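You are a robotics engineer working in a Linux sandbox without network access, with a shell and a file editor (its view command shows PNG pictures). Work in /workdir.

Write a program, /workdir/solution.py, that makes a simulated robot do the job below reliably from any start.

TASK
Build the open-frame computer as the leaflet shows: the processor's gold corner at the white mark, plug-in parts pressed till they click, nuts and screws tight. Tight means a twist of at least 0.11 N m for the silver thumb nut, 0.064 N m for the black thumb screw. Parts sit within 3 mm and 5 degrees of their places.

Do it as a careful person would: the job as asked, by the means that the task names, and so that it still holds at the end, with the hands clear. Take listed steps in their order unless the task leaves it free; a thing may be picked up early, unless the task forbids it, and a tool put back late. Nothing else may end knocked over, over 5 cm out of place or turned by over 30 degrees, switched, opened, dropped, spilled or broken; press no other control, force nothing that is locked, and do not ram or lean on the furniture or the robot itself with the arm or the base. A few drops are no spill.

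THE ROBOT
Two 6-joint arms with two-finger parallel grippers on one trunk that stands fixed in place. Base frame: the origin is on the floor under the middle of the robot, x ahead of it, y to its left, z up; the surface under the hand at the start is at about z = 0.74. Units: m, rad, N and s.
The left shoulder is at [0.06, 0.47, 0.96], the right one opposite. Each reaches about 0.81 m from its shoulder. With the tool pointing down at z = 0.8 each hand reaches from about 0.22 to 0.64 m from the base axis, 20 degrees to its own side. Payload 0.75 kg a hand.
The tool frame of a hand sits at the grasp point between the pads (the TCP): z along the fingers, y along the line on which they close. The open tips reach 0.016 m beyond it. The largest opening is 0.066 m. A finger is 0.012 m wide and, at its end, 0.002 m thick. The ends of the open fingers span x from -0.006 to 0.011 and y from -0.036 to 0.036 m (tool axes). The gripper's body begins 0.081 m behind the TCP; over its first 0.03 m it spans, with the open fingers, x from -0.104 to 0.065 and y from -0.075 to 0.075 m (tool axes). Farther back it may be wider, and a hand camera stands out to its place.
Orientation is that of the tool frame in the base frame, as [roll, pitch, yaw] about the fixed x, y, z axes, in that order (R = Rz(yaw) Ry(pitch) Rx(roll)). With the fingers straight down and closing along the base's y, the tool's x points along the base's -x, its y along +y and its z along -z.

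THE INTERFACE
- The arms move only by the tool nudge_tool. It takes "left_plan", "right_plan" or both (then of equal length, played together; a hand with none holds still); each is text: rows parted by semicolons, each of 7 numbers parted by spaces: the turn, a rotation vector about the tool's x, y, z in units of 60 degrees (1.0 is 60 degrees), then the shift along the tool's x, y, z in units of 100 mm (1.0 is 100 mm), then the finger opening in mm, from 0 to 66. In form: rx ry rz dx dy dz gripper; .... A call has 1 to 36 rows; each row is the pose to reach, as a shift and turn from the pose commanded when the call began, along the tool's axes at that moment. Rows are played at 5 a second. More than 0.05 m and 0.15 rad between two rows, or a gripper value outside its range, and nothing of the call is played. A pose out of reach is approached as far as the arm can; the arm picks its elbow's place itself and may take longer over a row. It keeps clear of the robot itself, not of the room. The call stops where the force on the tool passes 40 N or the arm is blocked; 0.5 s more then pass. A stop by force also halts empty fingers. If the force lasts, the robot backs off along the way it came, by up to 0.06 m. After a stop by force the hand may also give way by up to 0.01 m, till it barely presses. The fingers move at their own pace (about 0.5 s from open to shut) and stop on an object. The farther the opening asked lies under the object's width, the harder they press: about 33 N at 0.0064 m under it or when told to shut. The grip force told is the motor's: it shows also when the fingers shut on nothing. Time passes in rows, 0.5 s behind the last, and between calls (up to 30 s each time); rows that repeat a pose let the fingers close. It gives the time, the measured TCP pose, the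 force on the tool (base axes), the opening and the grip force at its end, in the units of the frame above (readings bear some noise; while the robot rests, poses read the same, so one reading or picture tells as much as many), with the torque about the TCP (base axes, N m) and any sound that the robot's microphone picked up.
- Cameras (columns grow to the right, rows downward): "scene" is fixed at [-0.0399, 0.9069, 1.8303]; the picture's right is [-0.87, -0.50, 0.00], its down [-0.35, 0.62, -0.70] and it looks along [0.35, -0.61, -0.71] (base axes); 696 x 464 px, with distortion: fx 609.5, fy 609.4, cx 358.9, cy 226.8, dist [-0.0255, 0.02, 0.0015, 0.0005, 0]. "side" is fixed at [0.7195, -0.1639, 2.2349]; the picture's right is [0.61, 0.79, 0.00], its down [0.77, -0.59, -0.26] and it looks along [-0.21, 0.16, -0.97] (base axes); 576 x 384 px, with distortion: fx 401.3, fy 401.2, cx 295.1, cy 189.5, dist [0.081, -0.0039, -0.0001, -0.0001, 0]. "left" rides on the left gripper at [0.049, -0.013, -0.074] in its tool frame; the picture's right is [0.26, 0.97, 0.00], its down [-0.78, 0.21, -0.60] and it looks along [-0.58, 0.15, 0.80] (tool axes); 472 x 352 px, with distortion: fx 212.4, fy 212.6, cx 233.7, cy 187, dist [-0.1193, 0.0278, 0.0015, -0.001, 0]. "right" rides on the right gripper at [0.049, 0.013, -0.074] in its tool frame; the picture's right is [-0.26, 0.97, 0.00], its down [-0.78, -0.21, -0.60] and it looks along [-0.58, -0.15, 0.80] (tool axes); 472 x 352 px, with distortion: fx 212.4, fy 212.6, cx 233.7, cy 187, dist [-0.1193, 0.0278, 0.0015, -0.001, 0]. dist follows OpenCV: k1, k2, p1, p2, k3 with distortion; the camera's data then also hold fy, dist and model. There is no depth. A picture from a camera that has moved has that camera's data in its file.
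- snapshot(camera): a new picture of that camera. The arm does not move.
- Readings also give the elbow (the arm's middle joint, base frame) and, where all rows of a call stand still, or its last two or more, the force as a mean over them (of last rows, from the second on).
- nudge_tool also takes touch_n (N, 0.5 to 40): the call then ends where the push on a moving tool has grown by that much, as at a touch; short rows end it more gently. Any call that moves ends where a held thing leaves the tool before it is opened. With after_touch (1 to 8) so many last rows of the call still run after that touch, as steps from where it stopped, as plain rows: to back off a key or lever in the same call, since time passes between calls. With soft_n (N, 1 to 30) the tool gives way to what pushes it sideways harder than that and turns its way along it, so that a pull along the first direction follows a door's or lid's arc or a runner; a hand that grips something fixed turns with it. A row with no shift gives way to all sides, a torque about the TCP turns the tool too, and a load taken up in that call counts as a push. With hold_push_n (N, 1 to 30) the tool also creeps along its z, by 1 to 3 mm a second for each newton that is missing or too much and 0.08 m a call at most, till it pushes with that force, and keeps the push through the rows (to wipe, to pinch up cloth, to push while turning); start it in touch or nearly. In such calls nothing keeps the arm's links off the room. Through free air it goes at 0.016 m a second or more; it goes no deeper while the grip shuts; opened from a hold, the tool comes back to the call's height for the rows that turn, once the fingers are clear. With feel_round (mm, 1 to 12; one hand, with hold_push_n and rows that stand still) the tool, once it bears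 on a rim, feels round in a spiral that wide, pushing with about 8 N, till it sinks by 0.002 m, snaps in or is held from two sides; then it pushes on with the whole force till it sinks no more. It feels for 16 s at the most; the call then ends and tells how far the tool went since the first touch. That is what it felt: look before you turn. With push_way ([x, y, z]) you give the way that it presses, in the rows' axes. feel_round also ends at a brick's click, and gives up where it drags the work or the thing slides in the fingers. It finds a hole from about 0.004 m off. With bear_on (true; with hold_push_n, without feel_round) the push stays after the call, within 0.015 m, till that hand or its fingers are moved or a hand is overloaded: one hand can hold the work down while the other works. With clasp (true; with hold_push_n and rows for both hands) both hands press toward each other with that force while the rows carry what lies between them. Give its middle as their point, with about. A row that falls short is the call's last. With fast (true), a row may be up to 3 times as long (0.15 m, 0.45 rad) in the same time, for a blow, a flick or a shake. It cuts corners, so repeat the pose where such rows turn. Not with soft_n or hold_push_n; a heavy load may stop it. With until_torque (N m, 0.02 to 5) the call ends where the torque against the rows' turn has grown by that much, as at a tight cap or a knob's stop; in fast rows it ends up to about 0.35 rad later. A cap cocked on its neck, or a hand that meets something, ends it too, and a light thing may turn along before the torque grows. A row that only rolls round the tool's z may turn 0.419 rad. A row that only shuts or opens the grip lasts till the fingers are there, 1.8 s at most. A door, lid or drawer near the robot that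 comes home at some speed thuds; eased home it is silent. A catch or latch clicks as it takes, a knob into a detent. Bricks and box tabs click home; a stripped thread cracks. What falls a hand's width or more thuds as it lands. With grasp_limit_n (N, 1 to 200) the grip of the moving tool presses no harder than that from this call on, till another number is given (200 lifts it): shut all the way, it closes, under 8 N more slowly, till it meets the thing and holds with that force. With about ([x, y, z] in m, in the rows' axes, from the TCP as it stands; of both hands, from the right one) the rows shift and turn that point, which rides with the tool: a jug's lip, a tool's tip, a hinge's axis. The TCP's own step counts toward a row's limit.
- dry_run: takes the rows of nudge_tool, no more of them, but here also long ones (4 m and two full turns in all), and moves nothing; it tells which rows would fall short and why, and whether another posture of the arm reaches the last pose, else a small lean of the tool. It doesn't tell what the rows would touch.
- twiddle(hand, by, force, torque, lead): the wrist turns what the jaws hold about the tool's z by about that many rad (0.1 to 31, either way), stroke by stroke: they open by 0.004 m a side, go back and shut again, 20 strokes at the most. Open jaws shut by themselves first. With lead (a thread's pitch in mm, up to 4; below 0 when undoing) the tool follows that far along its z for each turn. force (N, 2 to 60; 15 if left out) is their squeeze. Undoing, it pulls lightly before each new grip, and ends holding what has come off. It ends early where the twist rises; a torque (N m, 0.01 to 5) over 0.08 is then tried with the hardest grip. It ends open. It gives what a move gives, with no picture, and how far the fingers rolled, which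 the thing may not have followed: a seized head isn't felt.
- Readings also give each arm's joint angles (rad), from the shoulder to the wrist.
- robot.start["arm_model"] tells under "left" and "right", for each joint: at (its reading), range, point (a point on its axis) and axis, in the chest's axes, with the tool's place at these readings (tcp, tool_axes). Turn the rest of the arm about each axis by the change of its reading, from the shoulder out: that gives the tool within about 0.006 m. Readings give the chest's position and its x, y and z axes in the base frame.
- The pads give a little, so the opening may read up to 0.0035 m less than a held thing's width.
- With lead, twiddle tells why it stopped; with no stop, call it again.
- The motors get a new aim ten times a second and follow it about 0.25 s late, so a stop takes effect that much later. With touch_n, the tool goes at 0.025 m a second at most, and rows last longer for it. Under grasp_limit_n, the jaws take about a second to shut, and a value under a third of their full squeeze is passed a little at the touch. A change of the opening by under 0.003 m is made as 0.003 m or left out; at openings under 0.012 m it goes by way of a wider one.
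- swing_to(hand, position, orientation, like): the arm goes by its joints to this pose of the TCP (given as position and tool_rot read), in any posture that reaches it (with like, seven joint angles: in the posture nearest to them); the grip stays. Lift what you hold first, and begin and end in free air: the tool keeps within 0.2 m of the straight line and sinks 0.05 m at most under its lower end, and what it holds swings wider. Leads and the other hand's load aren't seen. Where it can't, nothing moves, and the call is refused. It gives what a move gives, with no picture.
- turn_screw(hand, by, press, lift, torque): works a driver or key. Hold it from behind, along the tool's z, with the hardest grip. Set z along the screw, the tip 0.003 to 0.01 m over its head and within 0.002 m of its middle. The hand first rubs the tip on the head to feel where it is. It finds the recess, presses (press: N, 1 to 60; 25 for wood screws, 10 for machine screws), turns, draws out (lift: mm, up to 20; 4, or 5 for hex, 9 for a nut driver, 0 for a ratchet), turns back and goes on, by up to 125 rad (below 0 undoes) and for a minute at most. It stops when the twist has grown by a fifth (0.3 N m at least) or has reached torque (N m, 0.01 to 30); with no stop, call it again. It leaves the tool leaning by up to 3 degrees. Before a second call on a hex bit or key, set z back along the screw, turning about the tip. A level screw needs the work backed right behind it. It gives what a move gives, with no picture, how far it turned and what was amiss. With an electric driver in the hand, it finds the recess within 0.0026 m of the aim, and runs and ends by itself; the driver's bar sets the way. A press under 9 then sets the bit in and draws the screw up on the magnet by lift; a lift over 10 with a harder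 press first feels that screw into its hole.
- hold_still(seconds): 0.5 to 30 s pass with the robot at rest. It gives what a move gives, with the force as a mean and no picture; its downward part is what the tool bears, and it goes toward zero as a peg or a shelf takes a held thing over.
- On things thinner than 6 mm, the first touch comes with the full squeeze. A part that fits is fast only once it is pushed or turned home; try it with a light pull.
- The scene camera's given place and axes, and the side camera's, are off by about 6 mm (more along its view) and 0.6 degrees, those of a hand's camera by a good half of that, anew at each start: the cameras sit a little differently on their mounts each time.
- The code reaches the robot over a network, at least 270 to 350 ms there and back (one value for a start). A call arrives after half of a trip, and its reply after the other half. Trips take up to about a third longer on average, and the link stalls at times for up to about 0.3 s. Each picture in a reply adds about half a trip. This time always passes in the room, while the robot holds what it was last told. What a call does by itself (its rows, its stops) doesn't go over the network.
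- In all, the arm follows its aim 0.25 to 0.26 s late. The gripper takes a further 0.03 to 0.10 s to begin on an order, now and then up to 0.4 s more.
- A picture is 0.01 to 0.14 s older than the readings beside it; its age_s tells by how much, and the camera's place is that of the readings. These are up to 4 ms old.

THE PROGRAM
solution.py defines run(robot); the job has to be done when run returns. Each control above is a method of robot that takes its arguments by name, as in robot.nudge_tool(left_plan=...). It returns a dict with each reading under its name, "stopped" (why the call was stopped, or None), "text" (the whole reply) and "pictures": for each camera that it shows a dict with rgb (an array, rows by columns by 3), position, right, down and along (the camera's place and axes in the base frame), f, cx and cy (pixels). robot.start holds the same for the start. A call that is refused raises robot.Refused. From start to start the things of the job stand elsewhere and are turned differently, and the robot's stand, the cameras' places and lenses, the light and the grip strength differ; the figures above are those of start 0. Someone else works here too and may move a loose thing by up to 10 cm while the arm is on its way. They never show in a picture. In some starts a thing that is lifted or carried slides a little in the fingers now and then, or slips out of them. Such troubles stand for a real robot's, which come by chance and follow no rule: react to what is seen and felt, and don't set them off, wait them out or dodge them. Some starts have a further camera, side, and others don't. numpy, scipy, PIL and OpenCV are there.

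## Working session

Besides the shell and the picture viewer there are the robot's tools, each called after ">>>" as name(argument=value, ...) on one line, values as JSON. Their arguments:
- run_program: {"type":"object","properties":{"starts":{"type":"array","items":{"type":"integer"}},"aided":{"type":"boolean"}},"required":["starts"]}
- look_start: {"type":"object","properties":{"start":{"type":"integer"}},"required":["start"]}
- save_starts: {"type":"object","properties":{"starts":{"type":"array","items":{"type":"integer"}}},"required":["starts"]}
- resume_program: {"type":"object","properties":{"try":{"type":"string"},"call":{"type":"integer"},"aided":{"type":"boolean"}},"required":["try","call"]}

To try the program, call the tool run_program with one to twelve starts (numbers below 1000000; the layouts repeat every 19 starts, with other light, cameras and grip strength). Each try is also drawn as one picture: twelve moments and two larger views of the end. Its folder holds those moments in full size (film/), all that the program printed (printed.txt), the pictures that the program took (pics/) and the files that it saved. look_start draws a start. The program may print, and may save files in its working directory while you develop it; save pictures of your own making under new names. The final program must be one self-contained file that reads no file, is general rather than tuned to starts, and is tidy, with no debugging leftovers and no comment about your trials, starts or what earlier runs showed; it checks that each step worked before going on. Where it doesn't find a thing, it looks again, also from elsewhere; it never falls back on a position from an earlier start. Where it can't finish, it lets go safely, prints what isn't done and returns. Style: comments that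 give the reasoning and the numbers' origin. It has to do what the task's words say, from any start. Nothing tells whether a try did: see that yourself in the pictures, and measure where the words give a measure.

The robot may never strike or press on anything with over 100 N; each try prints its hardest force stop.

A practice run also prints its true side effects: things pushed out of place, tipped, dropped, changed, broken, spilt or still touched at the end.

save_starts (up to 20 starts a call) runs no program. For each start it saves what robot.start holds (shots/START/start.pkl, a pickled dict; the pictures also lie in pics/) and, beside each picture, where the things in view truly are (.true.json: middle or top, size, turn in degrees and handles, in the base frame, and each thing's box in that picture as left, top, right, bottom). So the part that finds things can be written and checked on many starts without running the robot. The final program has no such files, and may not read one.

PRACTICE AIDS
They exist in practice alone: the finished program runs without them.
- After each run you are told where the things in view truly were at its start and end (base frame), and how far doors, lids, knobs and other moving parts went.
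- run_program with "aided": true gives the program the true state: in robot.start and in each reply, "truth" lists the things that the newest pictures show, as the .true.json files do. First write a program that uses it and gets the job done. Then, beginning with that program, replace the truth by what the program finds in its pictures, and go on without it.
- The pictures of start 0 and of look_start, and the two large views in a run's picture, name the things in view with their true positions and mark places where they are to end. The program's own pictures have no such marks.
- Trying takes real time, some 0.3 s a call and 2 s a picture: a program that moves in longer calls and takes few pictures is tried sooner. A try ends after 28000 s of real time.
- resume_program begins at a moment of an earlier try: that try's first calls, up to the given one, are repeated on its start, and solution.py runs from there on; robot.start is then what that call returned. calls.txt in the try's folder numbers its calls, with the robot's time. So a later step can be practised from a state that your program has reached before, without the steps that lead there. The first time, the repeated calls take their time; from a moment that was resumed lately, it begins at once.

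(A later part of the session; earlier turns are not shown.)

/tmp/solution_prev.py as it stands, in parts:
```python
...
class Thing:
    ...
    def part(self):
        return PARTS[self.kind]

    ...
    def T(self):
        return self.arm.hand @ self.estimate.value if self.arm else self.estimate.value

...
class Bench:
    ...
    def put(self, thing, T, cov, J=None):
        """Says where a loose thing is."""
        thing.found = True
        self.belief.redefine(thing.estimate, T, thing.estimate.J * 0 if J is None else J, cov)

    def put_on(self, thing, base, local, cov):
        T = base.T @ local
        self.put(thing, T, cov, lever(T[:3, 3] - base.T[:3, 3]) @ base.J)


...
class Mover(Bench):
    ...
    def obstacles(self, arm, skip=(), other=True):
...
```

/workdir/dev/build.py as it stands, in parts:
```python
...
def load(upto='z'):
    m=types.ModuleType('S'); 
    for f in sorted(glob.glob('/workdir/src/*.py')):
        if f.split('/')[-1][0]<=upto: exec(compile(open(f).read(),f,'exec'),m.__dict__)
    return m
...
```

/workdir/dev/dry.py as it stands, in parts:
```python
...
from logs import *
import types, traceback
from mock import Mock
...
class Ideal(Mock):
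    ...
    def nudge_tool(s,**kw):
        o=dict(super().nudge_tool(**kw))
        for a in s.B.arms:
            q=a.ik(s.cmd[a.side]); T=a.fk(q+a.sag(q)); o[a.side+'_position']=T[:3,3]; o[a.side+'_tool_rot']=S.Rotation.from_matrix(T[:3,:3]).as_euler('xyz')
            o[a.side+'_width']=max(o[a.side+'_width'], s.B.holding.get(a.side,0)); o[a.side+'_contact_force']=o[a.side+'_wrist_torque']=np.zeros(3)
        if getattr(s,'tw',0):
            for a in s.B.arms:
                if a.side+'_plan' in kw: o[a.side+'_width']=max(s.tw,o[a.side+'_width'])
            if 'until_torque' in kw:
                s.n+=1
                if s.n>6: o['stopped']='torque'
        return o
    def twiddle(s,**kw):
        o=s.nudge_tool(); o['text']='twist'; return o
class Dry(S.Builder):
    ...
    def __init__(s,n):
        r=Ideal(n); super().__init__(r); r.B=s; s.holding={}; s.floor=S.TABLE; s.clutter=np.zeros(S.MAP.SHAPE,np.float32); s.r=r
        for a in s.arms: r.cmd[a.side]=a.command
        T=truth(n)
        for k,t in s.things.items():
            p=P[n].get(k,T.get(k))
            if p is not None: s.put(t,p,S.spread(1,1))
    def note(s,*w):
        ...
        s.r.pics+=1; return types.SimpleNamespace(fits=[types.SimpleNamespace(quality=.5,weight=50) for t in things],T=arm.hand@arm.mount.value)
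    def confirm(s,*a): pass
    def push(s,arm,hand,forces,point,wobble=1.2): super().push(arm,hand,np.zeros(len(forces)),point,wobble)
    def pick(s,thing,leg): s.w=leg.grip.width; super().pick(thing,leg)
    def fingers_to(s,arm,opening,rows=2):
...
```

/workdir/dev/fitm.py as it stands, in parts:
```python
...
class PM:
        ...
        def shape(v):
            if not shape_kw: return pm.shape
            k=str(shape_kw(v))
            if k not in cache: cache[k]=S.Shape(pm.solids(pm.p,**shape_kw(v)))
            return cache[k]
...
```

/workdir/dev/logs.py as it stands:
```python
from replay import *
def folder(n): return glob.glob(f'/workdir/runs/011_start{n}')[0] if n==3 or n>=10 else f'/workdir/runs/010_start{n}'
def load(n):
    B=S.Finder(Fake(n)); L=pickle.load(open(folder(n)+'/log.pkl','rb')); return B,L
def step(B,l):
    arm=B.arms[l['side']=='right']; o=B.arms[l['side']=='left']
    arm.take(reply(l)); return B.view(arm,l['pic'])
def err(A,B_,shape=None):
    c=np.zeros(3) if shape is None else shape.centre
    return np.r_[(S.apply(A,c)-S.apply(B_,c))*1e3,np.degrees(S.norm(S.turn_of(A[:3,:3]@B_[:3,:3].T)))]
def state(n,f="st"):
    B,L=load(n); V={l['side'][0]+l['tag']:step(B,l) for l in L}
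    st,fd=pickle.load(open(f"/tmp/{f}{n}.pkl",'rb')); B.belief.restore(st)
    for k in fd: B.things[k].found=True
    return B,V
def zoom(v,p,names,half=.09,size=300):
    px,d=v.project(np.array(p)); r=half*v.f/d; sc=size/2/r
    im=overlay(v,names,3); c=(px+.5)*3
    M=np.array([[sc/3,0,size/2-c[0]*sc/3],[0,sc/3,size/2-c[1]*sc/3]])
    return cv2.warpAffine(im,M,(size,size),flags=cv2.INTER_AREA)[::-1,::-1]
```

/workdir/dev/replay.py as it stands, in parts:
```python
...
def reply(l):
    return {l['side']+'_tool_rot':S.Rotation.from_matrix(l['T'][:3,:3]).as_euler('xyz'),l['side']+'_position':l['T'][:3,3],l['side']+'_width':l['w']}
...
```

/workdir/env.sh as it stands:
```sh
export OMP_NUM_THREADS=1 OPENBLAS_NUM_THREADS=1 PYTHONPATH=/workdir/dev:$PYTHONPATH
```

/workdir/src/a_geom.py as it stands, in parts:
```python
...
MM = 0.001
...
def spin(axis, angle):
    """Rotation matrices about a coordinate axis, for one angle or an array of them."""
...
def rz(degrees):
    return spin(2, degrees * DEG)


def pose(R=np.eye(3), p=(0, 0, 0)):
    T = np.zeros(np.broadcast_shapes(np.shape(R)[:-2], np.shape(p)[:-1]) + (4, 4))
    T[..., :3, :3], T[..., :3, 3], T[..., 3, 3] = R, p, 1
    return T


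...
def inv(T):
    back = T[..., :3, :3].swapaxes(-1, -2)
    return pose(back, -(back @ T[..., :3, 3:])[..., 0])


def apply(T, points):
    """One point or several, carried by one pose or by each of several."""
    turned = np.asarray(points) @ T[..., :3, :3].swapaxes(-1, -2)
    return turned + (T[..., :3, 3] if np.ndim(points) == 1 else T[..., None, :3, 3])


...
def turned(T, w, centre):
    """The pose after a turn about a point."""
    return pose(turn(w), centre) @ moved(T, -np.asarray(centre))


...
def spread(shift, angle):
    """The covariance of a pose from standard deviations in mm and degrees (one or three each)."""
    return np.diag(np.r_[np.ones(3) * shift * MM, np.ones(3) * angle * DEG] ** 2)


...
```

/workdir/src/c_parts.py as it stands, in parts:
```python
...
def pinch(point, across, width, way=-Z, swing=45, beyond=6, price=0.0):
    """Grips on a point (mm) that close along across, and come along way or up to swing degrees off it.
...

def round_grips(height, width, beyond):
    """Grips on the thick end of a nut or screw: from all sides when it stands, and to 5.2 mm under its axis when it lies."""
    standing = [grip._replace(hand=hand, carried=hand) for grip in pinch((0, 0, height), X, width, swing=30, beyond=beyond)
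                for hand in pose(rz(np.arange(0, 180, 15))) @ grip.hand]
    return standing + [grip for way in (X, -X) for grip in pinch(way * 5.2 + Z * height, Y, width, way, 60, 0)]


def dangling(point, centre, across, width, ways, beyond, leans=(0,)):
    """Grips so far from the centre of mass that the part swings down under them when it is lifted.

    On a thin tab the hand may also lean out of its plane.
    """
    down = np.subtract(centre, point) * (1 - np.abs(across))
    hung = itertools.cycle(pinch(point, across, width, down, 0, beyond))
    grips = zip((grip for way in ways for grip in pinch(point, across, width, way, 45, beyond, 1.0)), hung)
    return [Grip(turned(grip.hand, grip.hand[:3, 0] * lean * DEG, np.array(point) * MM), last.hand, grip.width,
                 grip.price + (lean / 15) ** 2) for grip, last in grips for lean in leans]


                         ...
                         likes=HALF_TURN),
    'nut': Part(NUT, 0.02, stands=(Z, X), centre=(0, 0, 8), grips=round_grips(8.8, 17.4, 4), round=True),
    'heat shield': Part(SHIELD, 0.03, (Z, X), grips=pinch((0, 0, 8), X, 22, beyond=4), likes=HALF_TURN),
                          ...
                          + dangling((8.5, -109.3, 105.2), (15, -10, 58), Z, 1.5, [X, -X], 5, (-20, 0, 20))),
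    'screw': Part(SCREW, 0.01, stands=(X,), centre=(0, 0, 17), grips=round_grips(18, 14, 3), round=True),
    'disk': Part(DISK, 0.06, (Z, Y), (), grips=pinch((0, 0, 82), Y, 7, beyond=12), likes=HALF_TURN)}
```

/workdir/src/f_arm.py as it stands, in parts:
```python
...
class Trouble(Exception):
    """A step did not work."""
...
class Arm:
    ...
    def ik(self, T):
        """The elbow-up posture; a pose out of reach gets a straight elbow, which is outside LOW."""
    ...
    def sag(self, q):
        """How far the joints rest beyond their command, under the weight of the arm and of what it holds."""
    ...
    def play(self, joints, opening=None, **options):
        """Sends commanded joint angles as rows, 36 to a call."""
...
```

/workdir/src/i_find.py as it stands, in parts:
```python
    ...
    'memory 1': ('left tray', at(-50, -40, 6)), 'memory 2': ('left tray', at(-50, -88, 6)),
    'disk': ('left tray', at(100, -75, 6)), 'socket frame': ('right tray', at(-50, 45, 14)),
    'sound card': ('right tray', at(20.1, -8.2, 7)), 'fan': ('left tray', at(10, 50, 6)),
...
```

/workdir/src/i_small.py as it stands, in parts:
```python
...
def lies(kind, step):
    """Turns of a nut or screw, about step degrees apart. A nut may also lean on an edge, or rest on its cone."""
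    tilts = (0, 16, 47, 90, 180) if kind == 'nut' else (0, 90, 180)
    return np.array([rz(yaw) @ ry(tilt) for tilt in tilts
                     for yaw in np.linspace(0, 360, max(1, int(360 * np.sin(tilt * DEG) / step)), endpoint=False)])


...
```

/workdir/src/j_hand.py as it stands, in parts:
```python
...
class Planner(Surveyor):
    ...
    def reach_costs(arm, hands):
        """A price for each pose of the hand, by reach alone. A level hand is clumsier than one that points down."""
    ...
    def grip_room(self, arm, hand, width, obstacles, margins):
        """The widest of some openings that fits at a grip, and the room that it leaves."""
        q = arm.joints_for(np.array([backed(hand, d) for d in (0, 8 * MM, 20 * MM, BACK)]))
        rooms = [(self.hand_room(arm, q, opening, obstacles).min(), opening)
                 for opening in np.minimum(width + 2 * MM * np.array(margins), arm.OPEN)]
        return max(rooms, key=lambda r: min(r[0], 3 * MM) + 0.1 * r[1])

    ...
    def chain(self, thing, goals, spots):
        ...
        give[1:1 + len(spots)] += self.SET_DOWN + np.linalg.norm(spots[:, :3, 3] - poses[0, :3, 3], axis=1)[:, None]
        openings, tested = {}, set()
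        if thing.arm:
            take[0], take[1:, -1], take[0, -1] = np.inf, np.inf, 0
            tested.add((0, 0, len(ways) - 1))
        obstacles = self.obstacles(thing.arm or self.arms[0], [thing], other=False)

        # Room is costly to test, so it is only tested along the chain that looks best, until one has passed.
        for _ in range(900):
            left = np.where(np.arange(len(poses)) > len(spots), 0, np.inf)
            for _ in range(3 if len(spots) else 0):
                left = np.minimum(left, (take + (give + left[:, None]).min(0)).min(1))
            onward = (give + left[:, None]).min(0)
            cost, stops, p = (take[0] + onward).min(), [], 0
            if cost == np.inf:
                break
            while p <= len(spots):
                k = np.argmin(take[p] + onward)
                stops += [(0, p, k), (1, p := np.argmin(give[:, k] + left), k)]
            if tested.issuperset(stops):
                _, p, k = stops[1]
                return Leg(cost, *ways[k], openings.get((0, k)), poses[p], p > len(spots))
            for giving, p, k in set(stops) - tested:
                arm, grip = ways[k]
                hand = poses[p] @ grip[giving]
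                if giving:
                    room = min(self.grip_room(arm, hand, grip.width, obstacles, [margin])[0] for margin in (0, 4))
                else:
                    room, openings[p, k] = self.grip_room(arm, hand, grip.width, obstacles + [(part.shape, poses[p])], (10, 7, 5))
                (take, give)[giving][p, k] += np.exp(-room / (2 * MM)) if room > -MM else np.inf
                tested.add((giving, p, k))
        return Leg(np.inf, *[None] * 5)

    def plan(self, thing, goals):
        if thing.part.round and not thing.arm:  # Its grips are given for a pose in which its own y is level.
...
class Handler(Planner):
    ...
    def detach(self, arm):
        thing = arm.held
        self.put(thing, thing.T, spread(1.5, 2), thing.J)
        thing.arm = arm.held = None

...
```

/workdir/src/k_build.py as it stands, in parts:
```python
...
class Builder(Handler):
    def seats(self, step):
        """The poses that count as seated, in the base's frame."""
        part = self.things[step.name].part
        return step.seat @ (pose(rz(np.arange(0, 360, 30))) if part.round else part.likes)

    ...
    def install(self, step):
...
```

```bash
cd /workdir; . ./env.sh; cat > dev/d2.py <<'E'
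from dry import *
import io,contextlib
class D(Dry):
    def note(s,*w):
        if w[0]=='LEG': s.out.append('%s %.1f%s'%(w[2][0],w[3],'' if w[4] else '>')+' z%.1f/%.1f'%(w[5][2],w[6][2]))
        if w[0]=='twist': s.out.append('tw %s %.0f'%(w[1][0],np.degrees(np.arccos(-w[2][2]))))
    def recover(s,th): raise S.Trouble(str(sys.exc_info()[1]))
for n in map(int,sys.argv[1].split(',')):
    B=D(n); line='%d'%n
    for st in S.STEPS:
        B.out=[]
        if any(k in st.name for k in sys.argv[2].split(',')):
            try:
                with contextlib.redirect_stdout(io.StringIO()): B.install(st)
            except S.Trouble as e:
                B.out.append('!!'+str(e)[:30]); B.r.tw=0
                for a in B.arms:
                    if a.held: B.detach(a); B.holding[a.side]=0
            line+=' | '+st.name[0]+st.name[-1]+' '+', '.join(B.out)
        B.put_on(B.things[st.name],B.things[st.base],st.seat,S.spread(1,1))
    print(line,flush=True)
E
time (python3 dev/d2.py 0,1,2,3,4,5,6,7,8,9 nut,screw > /tmp/o1 2>&1 & python3 dev/d2.py 10,11,12,13,14,15,16,17,18 nut,screw > /tmp/o2 2>&1; wait); cat /tmp/o1 /tmp/o2 | cut -c1-260
```

```text
0 | n1 r 2.9 z-1.0/-0.7, tw r 0, !!something is in the way of the | n2 r 1.1 z-1.0/-1.0, tw l 0, !!something is in the way of the | s1 r 1.4 z-0.9/-0.5, tw r 0, !!something is in the way of the | s2 r 1.6 z-0.9/-0.5, tw r 3, !!something is in the way of the
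1 | n1 r 0.8 z-1.0/-1.0, tw r 0 | n2 r 0.7 z-1.0/-1.0, tw r 0, !!something is in the way of the | s1 r 2.5 z-1.0/-0.3, tw r 0 | s2 r 0.7 z-1.0/-1.0, tw r 0, !!something is in the way of the
2 | n1 r 0.7 z-1.0/-1.0, tw r 0, !!something is in the way of the | n2 r 0.9 z-1.0/-1.0, tw r 0, !!something is in the way of the | s1 !!no way to take the screw to it | s2 r 2.6 z-1.0/-0.1, tw r 0, !!something is in the way of the
3 | n1 r 0.8 z-1.0/-1.0, tw r 0, !!something is in the way of the | n2 r 1.5 z-0.9/-0.9, tw l 0, !!something is in the way of the | s1 r 0.8 z-1.0/-1.0, tw r 0, !!something is in the way of the | s2 r 2.4 z-1.0/-0.1, tw r 9, !!something is in the way of the
4 | n1 r 1.7 z-0.9/-1.0, tw r 0, !!something is in the way of the | n2 r 1.1 z-1.0/-1.0, tw l 0, !!something is in the way of the | s1 r 1.4 z-0.9/-0.5, tw r 0, !!something is in the way of the | s2 !!no way to take the screw to it
5 | n1 r 2.5 z-0.8/-0.6, tw r 0 | n2 r 0.8 z-1.0/-1.0, tw r 0, !!something is in the way of the | s1 !!no way to take the screw to it | s2 r 2.4 z-0.9/-0.4, tw r 0, !!something is in the way of the
6 | n1 r 0.7 z-1.0/-1.0, tw r 0, !!something is in the way of the | n2 r 1.1 z-1.0/-1.0, tw l 0, !!something is in the way of the | s1 !!no way to take the screw to it | s2 r 1.7 z-0.9/-0.5, tw r 0, !!something is in the way of the
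7 | n1 !!no way to take the nut to its  | n2 r 1.1 z-1.0/-1.0, tw l 0, !!something is in the way of the | s1 r 2.7 z-1.0/-0.1, tw r 0, !!something is in the way of the | s2 r 1.4 z-0.9/-0.5, tw r 0, !!something is in the way of the
8 | n1 !!no way to take the nut to its  | n2 r 1.1 z-1.0/-1.0, tw l 0, !!something is in the way of the | s1 r 1.9 z-0.9/-0.4, tw r 0, !!something is in the way of the | s2 r 3.5 z-1.0/0.0, tw r 0, !!something is in the way of the
9 | n1 !!no way to take the nut to its  | n2 r 1.1 z-1.0/-1.0, tw l 0, !!something is in the way of the | s1 !!no way to take the screw to it | s2 r 1.5 z-0.9/-0.5, tw r 0, !!something is in the way of the
10 | n1 !!no way to take the nut to its  | n2 r 1.1 z-1.0/-1.0, tw l 0, !!something is in the way of the | s1 !!no way to take the screw to it | s2 r 0.9 z-1.0/-1.0, tw r 0, !!something is in the way of the
11 | n1 r 0.8 z-1.0/-1.0, tw r 0, !!something is in the way of the | n2 r 1.1 z-1.0/-1.0, tw l 0, !!something is in the way of the | s1 r 3.6 z-1.0/0.0, tw r 0, !!something is in the way of the | s2 r 2.9 z-1.0/-0.1, tw r 0, !!something is in the way of the
12 | n1 r 0.8 z-1.0/-1.0, tw r 0, !!something is in the way of the | n2 r 1.0 z-1.0/-1.0, tw l 0, !!something is in the way of the | s1 !!no way to take the screw to it | s2 r 0.8 z-1.0/-1.0, tw r 0, !!something is in the way of the
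13 | n1 r 0.9 z-1.0/-1.0, tw r 0, !!something is in the way of the | n2 r 1.1 z-1.0/-1.0, tw l 0, !!something is in the way of the | s1 r 1.4 z-0.9/-0.5, tw r 0, !!something is in the way of the | s2 r 1.3 z-0.9/-0.5, tw r 0, !!something is in the way of the
14 | n1 r 0.9 z-1.0/-1.0, tw r 0, !!something is in the way of the | n2 r 1.5 z-0.9/-0.9, tw l 0, !!something is in the way of the | s1 !!no way to take the screw to it | s2 r 1.0 z-0.9/-0.9, tw r 9, !!something is in the way of the
15 | n1 r 1.0 z-1.0/-1.0, tw r 0, !!something is in the way of the | n2 r 1.9 z-0.9/-0.9, tw l 0, !!something is in the way of the | s1 r 2.4 z-1.0/0.0, tw r 6, !!something is in the way of the | s2 r 1.6 z-0.9/-0.5, tw r 18, !!something is in the way of the
16 | n1 r 0.7 z-1.0/-1.0, tw r 0, !!something is in the way of the | n2 r 1.1 z-1.0/-1.0, tw l 0, !!something is in the way of the | s1 r 1.3 z-0.9/-0.5, tw r 0, !!something is in the way of the | s2 !!no way to take the screw to it
17 | n1 r 1.6 z-0.9/-1.0, tw r 0, !!something is in the way of the | n2 r 1.4 z-1.0/-1.0, tw l 0, !!something is in the way of the | s1 !!no way to take the screw to it | s2 r 4.1 z-1.0/0.1, tw r 0, !!something is in the way of the
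18 | n1 !!no way to take the nut to its  | n2 r 1.3 z-1.0/-1.0, tw l 0, !!something is in the way of the | s1 !!no way to take the screw to it | s2 !!no way to take the screw to it
real	0m52.143s
user	1m41.314s
sys	0m0.471s
```

```bash
cd /workdir; . ./env.sh; python3 dev/dry.py 2 "nut 1" v 2>&1 | grep -v "fits\|looked" | cut -c1-150 | sed -n '14,40p'; cat > dev/d3.py <<'E'
from dry import *
ims=[]
for spec in sys.argv[1].split(','):
    n,name=spec.split(':'); B=Dry(int(n)); th=B.things[{'n':'nut','s':'screw'}[name[0]]+' '+name[1]]; arm=B.arms[1]
    for st in S.STEPS:
        if st.name==th.name: break
        B.put_on(B.things[st.name],B.things[st.base],st.seat,S.spread(1,1))
    x,y,z=th.T[:3,2]; th.estimate.value=S.pose(S.spin(2,np.arctan2(y,x))@S.spin(1,np.arccos(z)),th.T[:3,3])
    ob=B.obstacles(arm,[th],other=False); tray=B.things['right tray']
    print(spec,'centre',np.round(th.centre*1e3),'in tray',np.round(S.apply(S.inv(tray.T),th.centre)*1e3),'axis',np.round(th.T[:3,2],2))
    hands=np.array([th.T@g.hand for g in th.part.grips]); c=B.reach_costs(arm,hands); out=[]
    for k in np.argsort(c+[g.price for g in th.part.grips])[:400]:
        if np.isfinite(c[k]) and abs(hands[k][2,1])<.2:
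            r,o=B.grip_room(arm,hands[k],th.part.grips[k].width,ob+[(th.part.shape,th.T)],(10,7,5)); out.append('%.0f:%.1f'%(np.degrees(np.arcsin(hands[k][:3,2]@th.T[:3,2])),r*1e3))
    print('   ',*out[:24])
E
python3 dev/d3.py 2:s1,4:s2,5:s1,6:s1,7:n1,8:n1,9:n1,9:s1,10:n1,10:s1,12:s1,14:s1,16:s2,17:s1,18:n1,18:s1,18:s2
```

```text
   47 settle [-0.02 -0.   -0.02] [-0.  0.  0.]
   50 settle [-0. -0.  0.] [ 0. -0.  0.]
   50 twist right [-0. -0. -1.] [ 0. -0. -0.] [ 0.87  0.64  1.52 -0.    0.98  1.39]
   54 off [-0.  0.  0.]
   64 rolled 5.8 16.4 0.0 [0. 0. 0.] [0. 0. 0.]
   69 off [-0.    0.   -0.64]
   80 rolled 5.8 16.4 0.0 [0. 0. 0.] [0. 0. 0.]
   85 off [-0.    0.   -1.29]
   93 rolled 5.8 16.4 0.0 [0. 0. 0.] [0. 0. 0.]
   98 off [-0.    0.   -1.93]
   106 rolled 5.8 16.4 0.0 [0. 0. 0.] [0. 0. 0.]
   111 off [-0.    0.   -2.58]
   119 rolled 5.8 16.4 0.0 [0. 0. 0.] [0. 0. 0.]
   124 off [-0.01  0.   -3.22]
   127 settle [-0.  0.  0.] [0. 0. 0.]
   135 rolled 5.8 16.4 0.0 [0. 0. 0.] [0. 0. 0.]
   140 off [ 0.    0.   -0.64]
   148 rolled 5.8 16.4 0.0 [0. 0. 0.] [0. 0. 0.]
   151 off [ -4.66  -5.53 -14.13]
nut 1: something is in the way of the hand; trying again
   153 TROUBLE nut 1 something is in the way of the hand
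nut 1: something is in the way of the hand; trying again
   163 TROUBLE nut 1 something is in the way of the hand
nut 1: something is in the way of the hand; trying again
   173 TROUBLE nut 1 something is in the way of the hand
nut 1: something is in the way of the hand; trying again
   183 TROUBLE nut 1 something is in the way of the hand
2:s1 centre [ 250. -417.  747.] in tray [-175.  -66.    7.] axis [-0.93 -0.37  0.  ]
    15:1.8 22:1.8 30:1.8 7:0.5 38:1.8 0:-8.4 45:-7.8
4:s2 centre [ 251. -395.  747.] in tray [-158.  -94.    7.] axis [0.52 0.86 0.  ]
    -15:-2.3 -22:-2.1 -30:-2.2 -7:-2.5 -37:-2.3 -7:-2.4 -15:-2.5 0:-1.8 -22:-2.3 0:-1.8 -45:-8.3 -30:-2.3 22:-33.1 22:-19.7
5:s1 centre [ 248. -434.  747.] in tray [-182.  -21.    7.] axis [-1.  0.  0.]
    22:1.8 15:1.8 30:1.8 7:0.5 38:1.8 0:-8.4 45:-4.7
6:s1 centre [ 274. -337.  753.] in tray [-141.  -36.   13.] axis [0.24 0.97 0.  ]
    -15:-2.7 -7:-2.6 -22:-2.7 -7:-3.3 -30:-2.7 0:-2.6 -15:-3.3 0:-3.3 -22:-4.4 -38:-2.6 7:-2.5 7:-3.1 -30:-4.4 -45:-2.7 15:-2.6 15:-3.2 22:-4.4 -38:-4.5 22:-6.3 30:-7.7 38:-11.1 30:-8.8 -45:-4.3 45:-15.5
7:n1 centre [ 250. -272.  749.] in tray [-158.   27.    9.] axis [-1.    0.03  0.  ]
    15:1.8 7:1.9 22:1.8 7:-1.5 0:-6.4 15:-1.6 30:-4.6 0:-1.4 22:-1.3 -7:-15.2 -7:0.2 38:-13.0 30:-1.0 -15:-13.6 -15:-25.4 -22:-31.1 45:-13.1 -22:-36.4 38:-1.4 -30:-48.3 -30:-45.7 -38:-49.2 45:-1.5 -45:-50.8
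8:n1 centre [ 249. -241.  749.] in tray [-160.   61.    9.] axis [-1.    0.03  0.  ]
    15:3.0 7:2.5 22:2.9 7:-0.4 0:-6.4 15:-0.2 0:-0.4 30:-4.0 22:-0.0 -7:-15.2 -7:0.5 38:-11.4 -15:-13.6 -15:-25.4 30:-0.5 -22:-31.1 -22:-36.7 -30:-48.3 38:-0.7 45:-12.0 -30:-46.7 -38:-49.2 -38:-47.3 -45:-50.8
9:n1 centre [ 242. -197.  749.] in tray [-169.  102.    9.] axis [-1.   -0.05  0.  ]
    7:2.5 15:3.8 7:3.3 0:-6.4 22:3.8 0:3.8 15:2.8 -7:-15.2 -7:2.6 30:3.8 22:2.3 -15:-25.4 -15:-13.6 30:1.8 38:3.8 -22:-31.1 -22:-36.7 -30:-48.3 -30:-46.8 38:1.4 -37:-49.2 45:-2.8 -37:-47.3 -45:-50.8
9:s1 centre [ 274. -334.  753.] in tray [-138.  -35.   13.] axis [ 0.87 -0.48  0.  ]
    -15:-2.7 -7:-2.7 -22:-2.7 -7:-4.5 -15:-4.3 0:-2.6 -30:-2.7 0:-4.2 -22:-4.4 7:-2.5 7:-3.8 -38:-2.6 -30:-4.2 15:-9.6 15:-10.8 22:-27.1 22:-20.5 30:-45.8 -45:-3.3 -38:-4.5 30:-27.4 38:-49.4 45:-50.9 38:-37.1
10:n1 centre [ 249. -281.  749.] in tray [-163.   17.    9.] axis [-1.   -0.07  0.  ]
    15:3.8 7:2.5 22:3.8 0:-6.4 30:-3.8 7:1.9 15:1.6 0:1.9 22:1.2 38:-11.2 -7:-15.2 -7:2.1 30:0.7 45:-11.8 -15:-25.4 -15:-13.6 38:0.4 -22:-31.1 -22:-36.7 -30:-48.3 -37:-49.2 -30:-46.7 45:-0.2 -45:-50.8
10:s1 centre [ 275. -365.  753.] in tray [-137.  -67.   13.] axis [ 0.91 -0.42  0.  ]
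    -15:-4.1 -22:-4.0 -7:-4.1 -30:-4.0 -7:-4.5 -15:-4.3 0:-3.1 0:-4.4 -22:-4.5 -37:-3.9 7:-2.9 7:-4.0 -30:-4.4 -45:-3.7 15:-9.6 15:-10.6 22:-27.1 -37:-4.5 22:-20.5 30:-45.8 38:-49.4 30:-27.7 -45:-4.4 45:-50.9
12:s1 centre [ 276. -362.  753.] in tray [-131.  -58.   13.] axis [ 0.87 -0.5   0.  ]
    -15:-4.5 -22:-4.4 -7:-4.4 -7:-4.5 -15:-4.3 -30:-4.5 0:-4.3 0:-4.4 -22:-4.5 -38:-4.5 7:-4.5 7:-4.2 -30:-4.4 15:-9.6 15:-8.6 22:-27.1 -45:-4.4 22:-18.2 30:-45.8 -38:-4.5 38:-49.4 30:-26.9 45:-50.9 -45:-4.3
14:s1 centre [ 276. -325.  753.] in tray [-136.  -71.   13.] axis [-0.37 -0.93  0.  ]
    15:-4.5 7:-4.4 22:-4.4 0:-4.4 30:-4.5 7:-4.5 0:-4.4 15:-4.3 38:-4.4 22:-4.5 -7:-4.5 -7:-4.4 30:-4.4 45:-6.7 38:-4.5 -22:-5.7 -22:-7.5 -30:-11.2 -38:-17.3 -30:-13.6 45:-4.3 -45:-24.5 53:-4.4
16:s2 centre [ 301. -303.  753.] in tray [-114.   -6.   13.] axis [ 0.77 -0.64  0.  ]
    -15:-1.5 -7:-1.4 -7:-4.5 -15:-4.3 0:-1.3 0:-4.4 -22:-1.7 7:-4.0 7:-1.1 -22:-4.4 15:-9.1 15:-1.1 -30:-2.1 22:-20.3 22:-1.0 -30:-4.4 30:-28.7 -37:-2.7 30:-4.1 38:-38.3 -37:-4.4 -45:-3.6 38:-15.9 45:-50.8
17:s1 centre [ 230. -300.  753.] in tray [-135.  -50.   13.] axis [ 0.5  -0.87  0.  ]
    15:-13.8 7:-9.7 22:-27.1 7:-11.2 15:-21.4 0:-5.2 0:-6.6 30:-45.8 22:-32.7 -7:-4.4 -7:-4.5 -15:-4.5 -15:-4.3 -22:-4.5 -22:-4.5 -30:-4.5 38:-49.4 30:-40.4 -30:-4.4 -37:-4.4 45:-50.9 38:-45.4 -45:-4.4 -37:-4.5
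18:n1 centre [ 236. -121.  749.] in tray [-135.  128.    9.] axis [ 0.05 -1.    0.  ]
    7:0.4 0:1.4 15:-3.9 -7:-0.3 0:2.2 22:-9.7 7:-0.4 -7:0.4 15:-5.2 -15:-5.2 30:-16.9 -15:-3.9 22:-11.6 -22:-11.6 -22:-9.7 38:-25.4 30:-19.4 -30:-16.9 -30:-19.4 -37:-25.4 -45:-28.3 -37:-27.5 38:-28.4 45:-34.4
18:s1 centre [ 220. -296.  753.] in tray [-148.  -47.   13.] axis [-0.22  0.97  0.  ]
    -15:-18.9 -22:-27.1 -7:-17.0 -7:-17.3 -15:-20.8 -30:-35.2 0:-15.1 0:-15.4 -22:-24.1 -38:-38.4 7:-13.2 7:-13.6 -30:-26.8 15:-11.7 15:-11.4 22:-9.8 -45:-46.0 22:-9.5 30:-12.9 -38:-31.6 38:-21.4 30:-15.4 45:-28.2 -45:-35.6
18:s2 centre [ 220. -251.  753.] in tray [-148.   -2.   13.] axis [-0.21  0.98  0.  ]
    -15:-18.3 -7:-16.5 -22:-27.1 -7:-16.9 0:-14.8 -15:-20.2 0:-15.1 -30:-32.9 -22:-22.5 7:-13.1 7:-13.4 -37:-35.6 -30:-25.0 15:-11.4 15:-11.7 22:-9.9 22:-9.6 30:-13.1 -45:-42.7 -37:-29.6 30:-15.4 38:-21.4 45:-29.0 38:-24.4
```

```bash
cd /workdir; . ./env.sh; cat > dev/ed.py <<'E'
class Ed:
    def __init__(s,p): s.p=p if '/' in p else '/workdir/src/'+p; s.s=open(s.p).read()
    def rep(s,a,b,n=1):
        assert s.s.count(a)==n or (n==0 and a in s.s),(s.s.count(a),a); s.s=s.s.replace(a,b); return s.save()
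    def cut(s,a,b,new):
        i=s.s.index(a); j=s.s.index(b,i) if b else len(s.s); s.s=s.s[:i]+new+s.s[j:]; return s.save()
    def save(s): open(s.p,'w').write(s.s); return s
E
python3 - <<'E'
from ed import Ed
e=Ed('c_parts.py')
e.cut('def round_grips(','def dangling(','''def round_grips(height, width, beyond, length):
    """Grips on the thick end of a nut or screw: from all sides when it stands, and to 5.2 mm under its axis when it lies.

    Beside a wall a finger may only find room nearer to the thin end, with the hand leaning away, or at the two ends.
    """
    def round_axis(grips, angles):
        return [grip._replace(hand=hand, carried=hand) for grip in grips for hand in pose(rz(np.array(angles))) @ grip.hand]

    return (round_axis(pinch((0, 0, height), X, width, swing=30, beyond=beyond), range(0, 180, 15))
            + pinch((5.2, 0, height), Y, width, X, 60, 0) + pinch((5.2, 0, height - 3), Y, width, X, 45, 0, 1)
            + round_axis(pinch((2.8, 0, height), Y, width, X, 45, 0, 1.5), (-20, 20))
            + [grip for aside in (-2.5, 0, 2.5) for grip in pinch((5.2, aside, length / 2), Z, length, X, 15, 0, 2 + abs(aside) / 3)])


''')
e.rep("stands=(Z, X), centre=(0, 0, 8), grips=round_grips(8.8, 17.4, 4)","stands=(Z, -X), centre=(0, 0, 8), grips=round_grips(8.8, 17.4, 4, 14)")
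e.rep("stands=(X,), centre=(0, 0, 17), grips=round_grips(18, 14, 3)","stands=(-X,), centre=(0, 0, 17), grips=round_grips(18, 14, 3, 23)")
e=Ed('j_hand.py')
e.rep("for _ in range(900):","for _ in range(1500):")
e.rep("for giving, p, k in set(stops) - tested:","for giving, p, k in (stop for stop in stops if stop not in tested):")
e.rep("(10, 7, 5))","(10, 7, 5, 3))")
e.rep("                tested.add((giving, p, k))\n","                tested.add((giving, p, k))\n                if room < 0:\n                    break\n")
Ed('k_build.py').rep("np.arange(0, 360, 30))) if part.round","np.arange(0, 360, 15))) if part.round")
Ed('/workdir/dev/dry.py').rep("if s.n>6: o['stopped']='torque'","if s.n>6:\n                    o['stopped']='torque'\n                    for a in s.B.arms:\n                        if a.side+'_plan' in kw: s.cmd[a.side]=S.pose(S.Rotation.from_euler('xyz',o[a.side+'_tool_rot']).as_matrix(),o[a.side+'_position'])")
Ed('/workdir/dev/dry.py').rep("    def confirm(s,*a): pass\n","    def confirm(s,*a): pass\n    def fix(s,a): a.hover=lambda: a.play([a.ik(a.command)-(a.sag(a.q) if a.reply['stopped'] else 0)])\n")
Ed('/workdir/dev/dry.py').rep("        for a in s.arms: r.cmd[a.side]=a.command\n","        for a in s.arms: r.cmd[a.side]=a.command; s.fix(a)\n")
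Ed('/workdir/dev/dry.py').rep("            if p is not None: s.put(t,p,S.spread(1,1))","            if p is not None and t.kind=='screw' and os.environ.get('FLIP') and abs(p[2,2])<.5: p=S.turned(p,S.Z*np.pi,S.apply(p,t.part.shape.centre))\n            if p is not None: s.put(t,p,S.spread(1,1))")
Ed('/workdir/dev/dry.py').rep("import types,","import os, types,")
E
time (python3 dev/d2.py 0,1,2,3,4,5,6,7,8,9 nut,screw > /tmp/o1 2>&1 & python3 dev/d2.py 10,11,12,13,14,15,16,17,18 nut,screw > /tmp/o2 2>&1; wait); cat /tmp/o1 /tmp/o2 | sed 's/, tw . 0//g' | cut -c1-260
```

```text
0 | n1 r 2.2 z-1.0/-0.6 | n2 r 1.1 z-1.0/-1.0 | s1 r 1.4 z-0.9/-0.5 | s2 r 1.4 z-0.9/-0.5, tw r 3
1 | n1 r 0.8 z-1.0/-1.0 | n2 r 0.7 z-1.0/-1.0 | s1 r 2.2 z-1.0/-0.3 | s2 r 0.7 z-1.0/-1.0
2 | n1 r 0.7 z-1.0/-1.0 | n2 r 0.9 z-1.0/-1.0 | s1 r 5.3 z-0.9/0.0 | s2 r 2.5 z-1.0/-0.1
3 | n1 r 0.8 z-1.0/-1.0 | n2 r 1.5 z-0.9/-0.9 | s1 r 0.8 z-1.0/-1.0 | s2 r 2.4 z-1.0/-0.1, tw r 9
4 | n1 r 1.6 z-0.9/-1.0 | n2 r 1.1 z-1.0/-1.0 | s1 r 1.4 z-0.9/-0.5 | s2 !!no way to take the screw to it
5 | n1 r 2.2 z-0.9/-0.5 | n2 r 0.8 z-1.0/-1.0 | s1 r 6.0 z-0.9/0.1 | s2 r 2.3 z-1.0/-0.3
6 | n1 r 0.7 z-1.0/-1.0 | n2 r 1.1 z-1.0/-1.0 | s1 r 2.5 z-0.9/-0.4 | s2 r 1.7 z-0.9/-0.5
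7 | n1 r 6.5> z-1.0/-1.0, r 2.0 z-0.7/-0.7 | n2 r 1.1 z-1.0/-1.0 | s1 r 2.7 z-1.0/-0.1 | s2 r 1.4 z-0.9/-0.5
8 | n1 r 6.6> z-1.0/-1.0, r 2.1 z-0.7/-0.7 | n2 r 1.1 z-1.0/-1.0 | s1 r 1.6 z-0.9/-0.5 | s2 r 3.5 z-0.9/-0.1
9 | n1 r 6.2> z-1.0/-1.0, r 2.3 z-0.7/-0.7 | n2 r 1.1 z-1.0/-1.0 | s1 r 4.5 z-0.7/-0.7 | s2 r 1.5 z-0.9/-0.5
10 | n1 r 6.2> z-1.0/-1.0, r 2.1 z-0.7/-0.7 | n2 r 1.1 z-1.0/-1.0 | s1 r 3.9 z-1.0/-0.3 | s2 r 0.9 z-1.0/-1.0
11 | n1 r 0.8 z-1.0/-1.0 | n2 r 1.1 z-1.0/-1.0 | s1 r 3.2 z-1.0/0.0 | s2 r 2.7 z-1.0/-0.1
12 | n1 r 0.8 z-1.0/-1.0 | n2 r 1.0 z-1.0/-1.0 | s1 !!no way to take the screw to it | s2 r 0.8 z-1.0/-1.0
13 | n1 r 0.9 z-1.0/-1.0 | n2 r 1.1 z-1.0/-1.0 | s1 r 1.4 z-0.9/-0.5 | s2 r 1.3 z-0.9/-0.5
14 | n1 r 0.9 z-1.0/-1.0 | n2 r 1.5 z-0.9/-0.9 | s1 r 10.1> z-0.7/-0.7, r 1.5 z-0.9/-0.4 | s2 r 1.0 z-0.9/-0.9, tw r 9
15 | n1 r 1.0 z-1.0/-1.0 | n2 r 1.9 z-0.9/-0.9 | s1 r 2.4 z-1.0/-0.1, tw r 6 | s2 r 1.5 z-0.9/-0.4, tw r 18
16 | n1 r 0.7 z-1.0/-1.0 | n2 r 1.1 z-1.0/-1.0 | s1 r 1.3 z-0.9/-0.5 | s2 r 2.6 z-1.0/-0.3, tw r 3
17 | n1 r 1.4 z-0.9/-1.0 | n2 r 1.4 z-1.0/-1.0 | s1 !!no way to take the screw to it | s2 r 3.9 z-1.0/0.1
18 | n1 r 6.8 z-0.7/-0.6 | n2 r 1.3 z-1.0/-1.0 | s1 r 3.9 z-0.9/-0.1 | s2 r 3.8 z-0.9/-0.1
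real	1m34.575s
user	2m59.683s
sys	0m1.462s
```

```bash
cd /workdir; . ./env.sh; python3 - <<'E'
s=open('/workdir/dev/d3.py').read()
a=s.index("    for k in np.argsort(c+")
s=s[:a]+'''    for k in np.nonzero(np.isfinite(c))[0]:
        g=th.part.grips[k]; r,o=B.grip_room(arm,hands[k],g.width,ob+[(th.part.shape,th.T)],(10,7,5,3)); r2=B.grip_room(arm,hands[k],g.width,ob,(10,7,5,3))[0]
        out.append((r,'w%.0f p%.1f r%.1f/%.1f'%(g.width*1e3,g.price,r*1e3,r2*1e3),g.width))
    out.sort(reverse=True); print('   ',*[o[1]+';' for o in out[:5]],'|',*[o[1]+';' for o in out if o[2]>.02][:3])
'''
open('/workdir/dev/d3.py','w').write(s)
E
python3 dev/d3.py 4:s2,12:s1,17:s1,14:s1; FLIP=1 python3 dev/d3.py 4:s2,12:s1,17:s1,14:s1,6:s1,9:s1,10:s1,16:s2;  python3 - <<'E'
import json,glob
for n in (4,12,17,14):
    ts={tuple(t['centre']):t for f in glob.glob(f'/workdir/shots/{n}/pics/*.true.json') for t in json.load(open(f))['things'] if 'screw' in t['name']}
    print(n,list(ts.values())[0])
E
```

```text
4:s2 centre [ 251. -395.  747.] in tray [-158.  -94.    7.] axis [0.52 0.86 0.  ]
    w23 p2.9 r-1.4/-1.4; w23 p3.0 r-1.5/-1.5; w14 p0.0 r-1.8/-1.8; w14 p1.0 r-1.8/-1.8; w14 p0.0 r-1.8/-1.8; | w23 p2.9 r-1.4/-1.4; w23 p3.0 r-1.5/-1.5; w23 p2.8 r-1.8/-1.8;
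12:s1 centre [ 276. -362.  753.] in tray [-131.  -58.   13.] axis [ 0.87 -0.5   0.  ]
    w14 p1.5 r-1.8/-1.8; w14 p1.6 r-1.8/-1.8; w14 p1.8 r-1.8/-1.8; w14 p2.1 r-1.8/-1.8; w14 p2.4 r-1.8/-1.8; | w23 p3.0 r-4.3/-4.3; w23 p2.1 r-4.3/-4.3; w23 p3.0 r-4.3/-4.3;
17:s1 centre [ 230. -300.  753.] in tray [-135.  -50.   13.] axis [ 0.5  -0.87  0.  ]
    w23 p3.0 r-2.2/-2.2; w23 p2.9 r-2.5/-2.5; w14 p2.3 r-4.3/-4.3; w14 p1.3 r-4.3/-4.3; w14 p1.0 r-4.3/-4.3; | w23 p3.0 r-2.2/-2.2; w23 p2.9 r-2.5/-2.5; w23 p2.9 r-4.4/-4.4;
14:s1 centre [ 276. -325.  753.] in tray [-136.  -71.   13.] axis [-0.37 -0.93  0.  ]
    w14 p2.4 r-0.6/-0.6; w23 p2.9 r-2.6/-2.6; w23 p2.9 r-4.0/-4.0; w23 p2.0 r-4.0/-4.0; w23 p2.9 r-4.0/-4.0; | w23 p2.9 r-2.6/-2.6; w23 p2.9 r-4.0/-4.0; w23 p2.0 r-4.0/-4.0;
4:s2 centre [ 245. -405.  747.] in tray [-163. -104.    7.] axis [-0.52 -0.86  0.  ]
    w14 p2.1 r-0.1/-0.1; w14 p1.8 r-0.1/-0.1; w14 p1.6 r-0.1/-0.1; w14 p1.5 r-0.1/-0.1; w14 p1.5 r-0.1/-0.1; | w23 p2.9 r-1.4/-1.4; w23 p3.0 r-1.5/-1.5; w23 p2.8 r-1.8/-1.8;
12:s1 centre [ 266. -356.  753.] in tray [-140.  -53.   13.] axis [-0.87  0.5   0.  ]
    w14 p0.0 r1.0/1.0; w14 p0.1 r0.3/0.3; w14 p1.6 r0.1/0.1; w14 p1.8 r0.1/0.1; w14 p2.1 r0.1/0.1; | w23 p3.0 r-4.3/-4.3; w23 p2.1 r-4.3/-4.3; w23 p3.0 r-4.3/-4.3;
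17:s1 centre [ 224. -290.  753.] in tray [-140.  -40.   13.] axis [-0.5   0.87  0.  ]
    w14 p1.5 r-2.0/-2.0; w14 p0.6 r-2.2/-2.2; w14 p0.9 r-2.2/-2.2; w14 p1.5 r-2.2/-2.2; w23 p3.0 r-2.3/-2.3; | w23 p3.0 r-2.3/-2.3; w23 p2.9 r-2.4/-2.4; w23 p2.9 r-4.4/-4.4;
14:s1 centre [ 280. -315.  753.] in tray [-132.  -61.   13.] axis [0.37 0.93 0.  ]
    w14 p2.1 r-1.8/-1.8; w14 p2.4 r-1.8/-1.8; w23 p2.9 r-2.6/-2.6; w23 p2.9 r-4.0/-4.0; w23 p2.0 r-4.0/-4.0; | w23 p2.9 r-2.6/-2.6; w23 p2.9 r-4.0/-4.0; w23 p2.0 r-4.0/-4.0;
6:s1 centre [ 272. -347.  753.] in tray [-144.  -46.   13.] axis [-0.24 -0.97  0.  ]
    w23 p2.9 r2.0/2.0; w23 p3.0 r2.0/2.0; w23 p2.9 r2.0/2.0; w23 p2.8 r2.0/2.0; w23 p2.1 r1.8/1.8; | w23 p2.9 r2.0/2.0; w23 p3.0 r2.0/2.0; w23 p2.9 r2.0/2.0;
9:s1 centre [ 264. -328.  753.] in tray [-148.  -29.   13.] axis [-0.87  0.48  0.  ]
    w14 p1.9 r2.0/2.0; w14 p0.0 r2.0/2.0; w14 p0.1 r2.0/2.0; w14 p0.3 r2.0/2.0; w14 p0.6 r2.0/2.0; | w23 p2.9 r-1.7/-1.7; w23 p2.8 r-1.8/-1.8; w23 p2.9 r-1.9/-1.9;
10:s1 centre [ 265. -361.  753.] in tray [-147.  -62.   13.] axis [-0.91  0.42  0.  ]
    w14 p1.0 r2.0/2.0; w14 p0.0 r1.9/1.9; w14 p0.1 r1.9/1.9; w14 p0.3 r1.9/1.9; w14 p0.6 r1.9/1.9; | w23 p2.9 r-2.9/-2.9; w23 p2.8 r-2.9/-2.9; w23 p3.0 r-3.0/-3.0;
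16:s2 centre [ 293. -297.  753.] in tray [-123.    2.   13.] axis [-0.77  0.64  0.  ]
    w14 p1.3 r1.9/1.9; w14 p1.6 r1.9/1.9; w14 p0.9 r1.9/1.9; w14 p1.0 r1.9/1.9; w14 p0.3 r1.9/1.9; | w23 p2.0 r1.4/1.4; w23 p2.0 r1.4/1.4; w23 p3.0 r1.3/1.3;
4 {'name': 'black thumb screw', 'centre': [0.222, -0.322, 0.747], 'size': [0.014, 0.014, 0.023], 'yaw': 136.0, 'tilt': 90, 'foot_top_z': [0.737, 0.757]}
12 {'name': 'black thumb screw', 'centre': [0.297, -0.33, 0.759], 'size': [0.014, 0.014, 0.023], 'yaw': -90.0, 'tilt': 0, 'foot_top_z': [0.748, 0.771]}
17 {'name': 'black thumb screw', 'centre': [0.227, -0.295, 0.753], 'size': [0.014, 0.014, 0.023], 'yaw': 30.0, 'tilt': 90, 'foot_top_z': [0.745, 0.761]}
14 {'name': 'black thumb screw', 'centre': [0.297, -0.28, 0.759], 'size': [0.014, 0.014, 0.023], 'yaw': -90.0, 'tilt': 0, 'foot_top_z': [0.748, 0.771]}
```

```bash
cd /workdir; . ./env.sh; python3 - <<'E'
from ed import Ed
e=Ed('j_hand.py')
e.rep("                (take, give)[giving][p, k] += np.exp(-room / (2 * MM)) if room > -MM else np.inf\n",
"""                # If nothing else will do, a finger may brush along a wall: the soft joints give way by that much.
                (take, give)[giving][p, k] += np.exp(-room / (2 * MM)) + 8 * (room < -MM) if room > -2.6 * MM else np.inf
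""")
E
time (python3 dev/d2.py 4,17 screw > /tmp/o1 2>&1 & FLIP=1 python3 dev/d2.py 0,1,2,3,4,5,6,7,8,9,10,11,12,13,14,15,16,17,18 screw > /tmp/o2 2>&1; wait); cat /tmp/o1 /tmp/o2 | sed 's/, tw . 0//g' | cut -c1-260;  python3 dev/dry.py 5 fan,sound,graph,disk 2>&1 | cut -c1-170 | tail; python3 dev/build.py dev/wrap.py dev/x7.py
```

```text
4 | s1 r 1.4 z-0.9/-0.5 | s2 r 12.0 z-0.9/-0.4
17 | s1 r 19.4> z-1.0/-1.0, r 1.4 z-0.9/-0.5 | s2 r 3.9 z-1.0/0.1
0 | s1 r 2.6 z-1.0/-0.1 | s2 r 2.7 z-1.0/0.0, tw r 3
1 | s1 r 3.6 z-1.0/0.0 | s2 r 0.7 z-1.0/-1.0
2 | s1 r 1.4 z-0.9/-0.5 | s2 r 1.5 z-0.9/-0.5
3 | s1 r 0.8 z-1.0/-1.0 | s2 r 1.4 z-0.9/-0.4, tw r 9
4 | s1 r 5.0 z-0.9/0.0 | s2 r 4.4 z-0.9/0.0
5 | s1 r 1.4 z-0.9/-0.5 | s2 r 1.7 z-0.9/-0.5
6 | s1 r 2.8 z-1.0/-0.1 | s2 r 1.4 z-0.9/-0.5
7 | s1 r 2.4 z-1.0/-0.1 | s2 r 2.4 z-1.0/-0.1
8 | s1 r 2.5 z-1.0/-0.1 | s2 r 1.4 z-0.9/-0.5
9 | s1 r 2.6 z-1.0/-0.1 | s2 r 1.5 z-0.9/-0.5
10 | s1 r 2.8 z-1.0/-0.1 | s2 r 0.9 z-1.0/-1.0
11 | s1 r 4.0 z-0.9/-0.1 | s2 r 3.3 z-1.0/0.0
12 | s1 r 3.7 z-1.0/0.0 | s2 r 0.8 z-1.0/-1.0
13 | s1 r 2.5 z-1.0/-0.1 | s2 r 1.9 z-0.9/-0.4
14 | s1 r 12.9 z-0.8/-0.5 | s2 r 1.0 z-0.9/-0.9, tw r 9
15 | s1 r 9.4> z-0.9/-0.9, r 1.5 z-0.9/-0.5, tw r 6 | s2 r 2.6 z-1.0/-0.1, tw r 18
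16 | s1 r 2.9 z-1.0/0.0 | s2 r 2.1 z-1.0/-0.3, tw r 3
17 | s1 r 14.1 z-0.9/0.0 | s2 r 1.5 z-0.9/-0.5
18 | s1 r 4.0 z-0.9/-0.4 | s2 r 3.6 z-0.8/-0.5
   0 LEG fan left 1.3 True [-0.03 -0.5  -0.87] [-0.   -0.5  -0.87] [ 0.32 -0.11  0.83] [0. 0. 1.] True
  cpu 0.9 fan
   52 LEG sound card right 0.58 True [-0.01  0.14 -0.99] [ 0.    0.13 -0.99] [ 0.51 -0.15  0.76] [0. 0. 1.] True
  cpu 0.4 sound card
   84 LEG graphics card right 10.85 False [ 0.43 -0.26 -0.86] [-0.04  0.05 -1.  ] [ 0.45 -0.41  0.82] [ 0. -1.  0.] False
   125 LEG graphics card right 2.32 True [ 0.63  0.48 -0.61] [ 0.    0.61 -0.79] [ 0.44 -0.12  0.76] [0. 0. 1.] True
  cpu 2.6 graphics card
   170 LEG disk left 0.9 True [ 0.26 -0.01 -0.97] [ 0.26 -0.   -0.97] [0.47 0.05 0.75] [0. 0. 1.] True
  cpu 0.5 disk
sim 204 calls 71 pics 52
NO ATTR reshape 598
2660 lines
real	0m42.985s
user	0m59.568s
sys	0m0.647s
```

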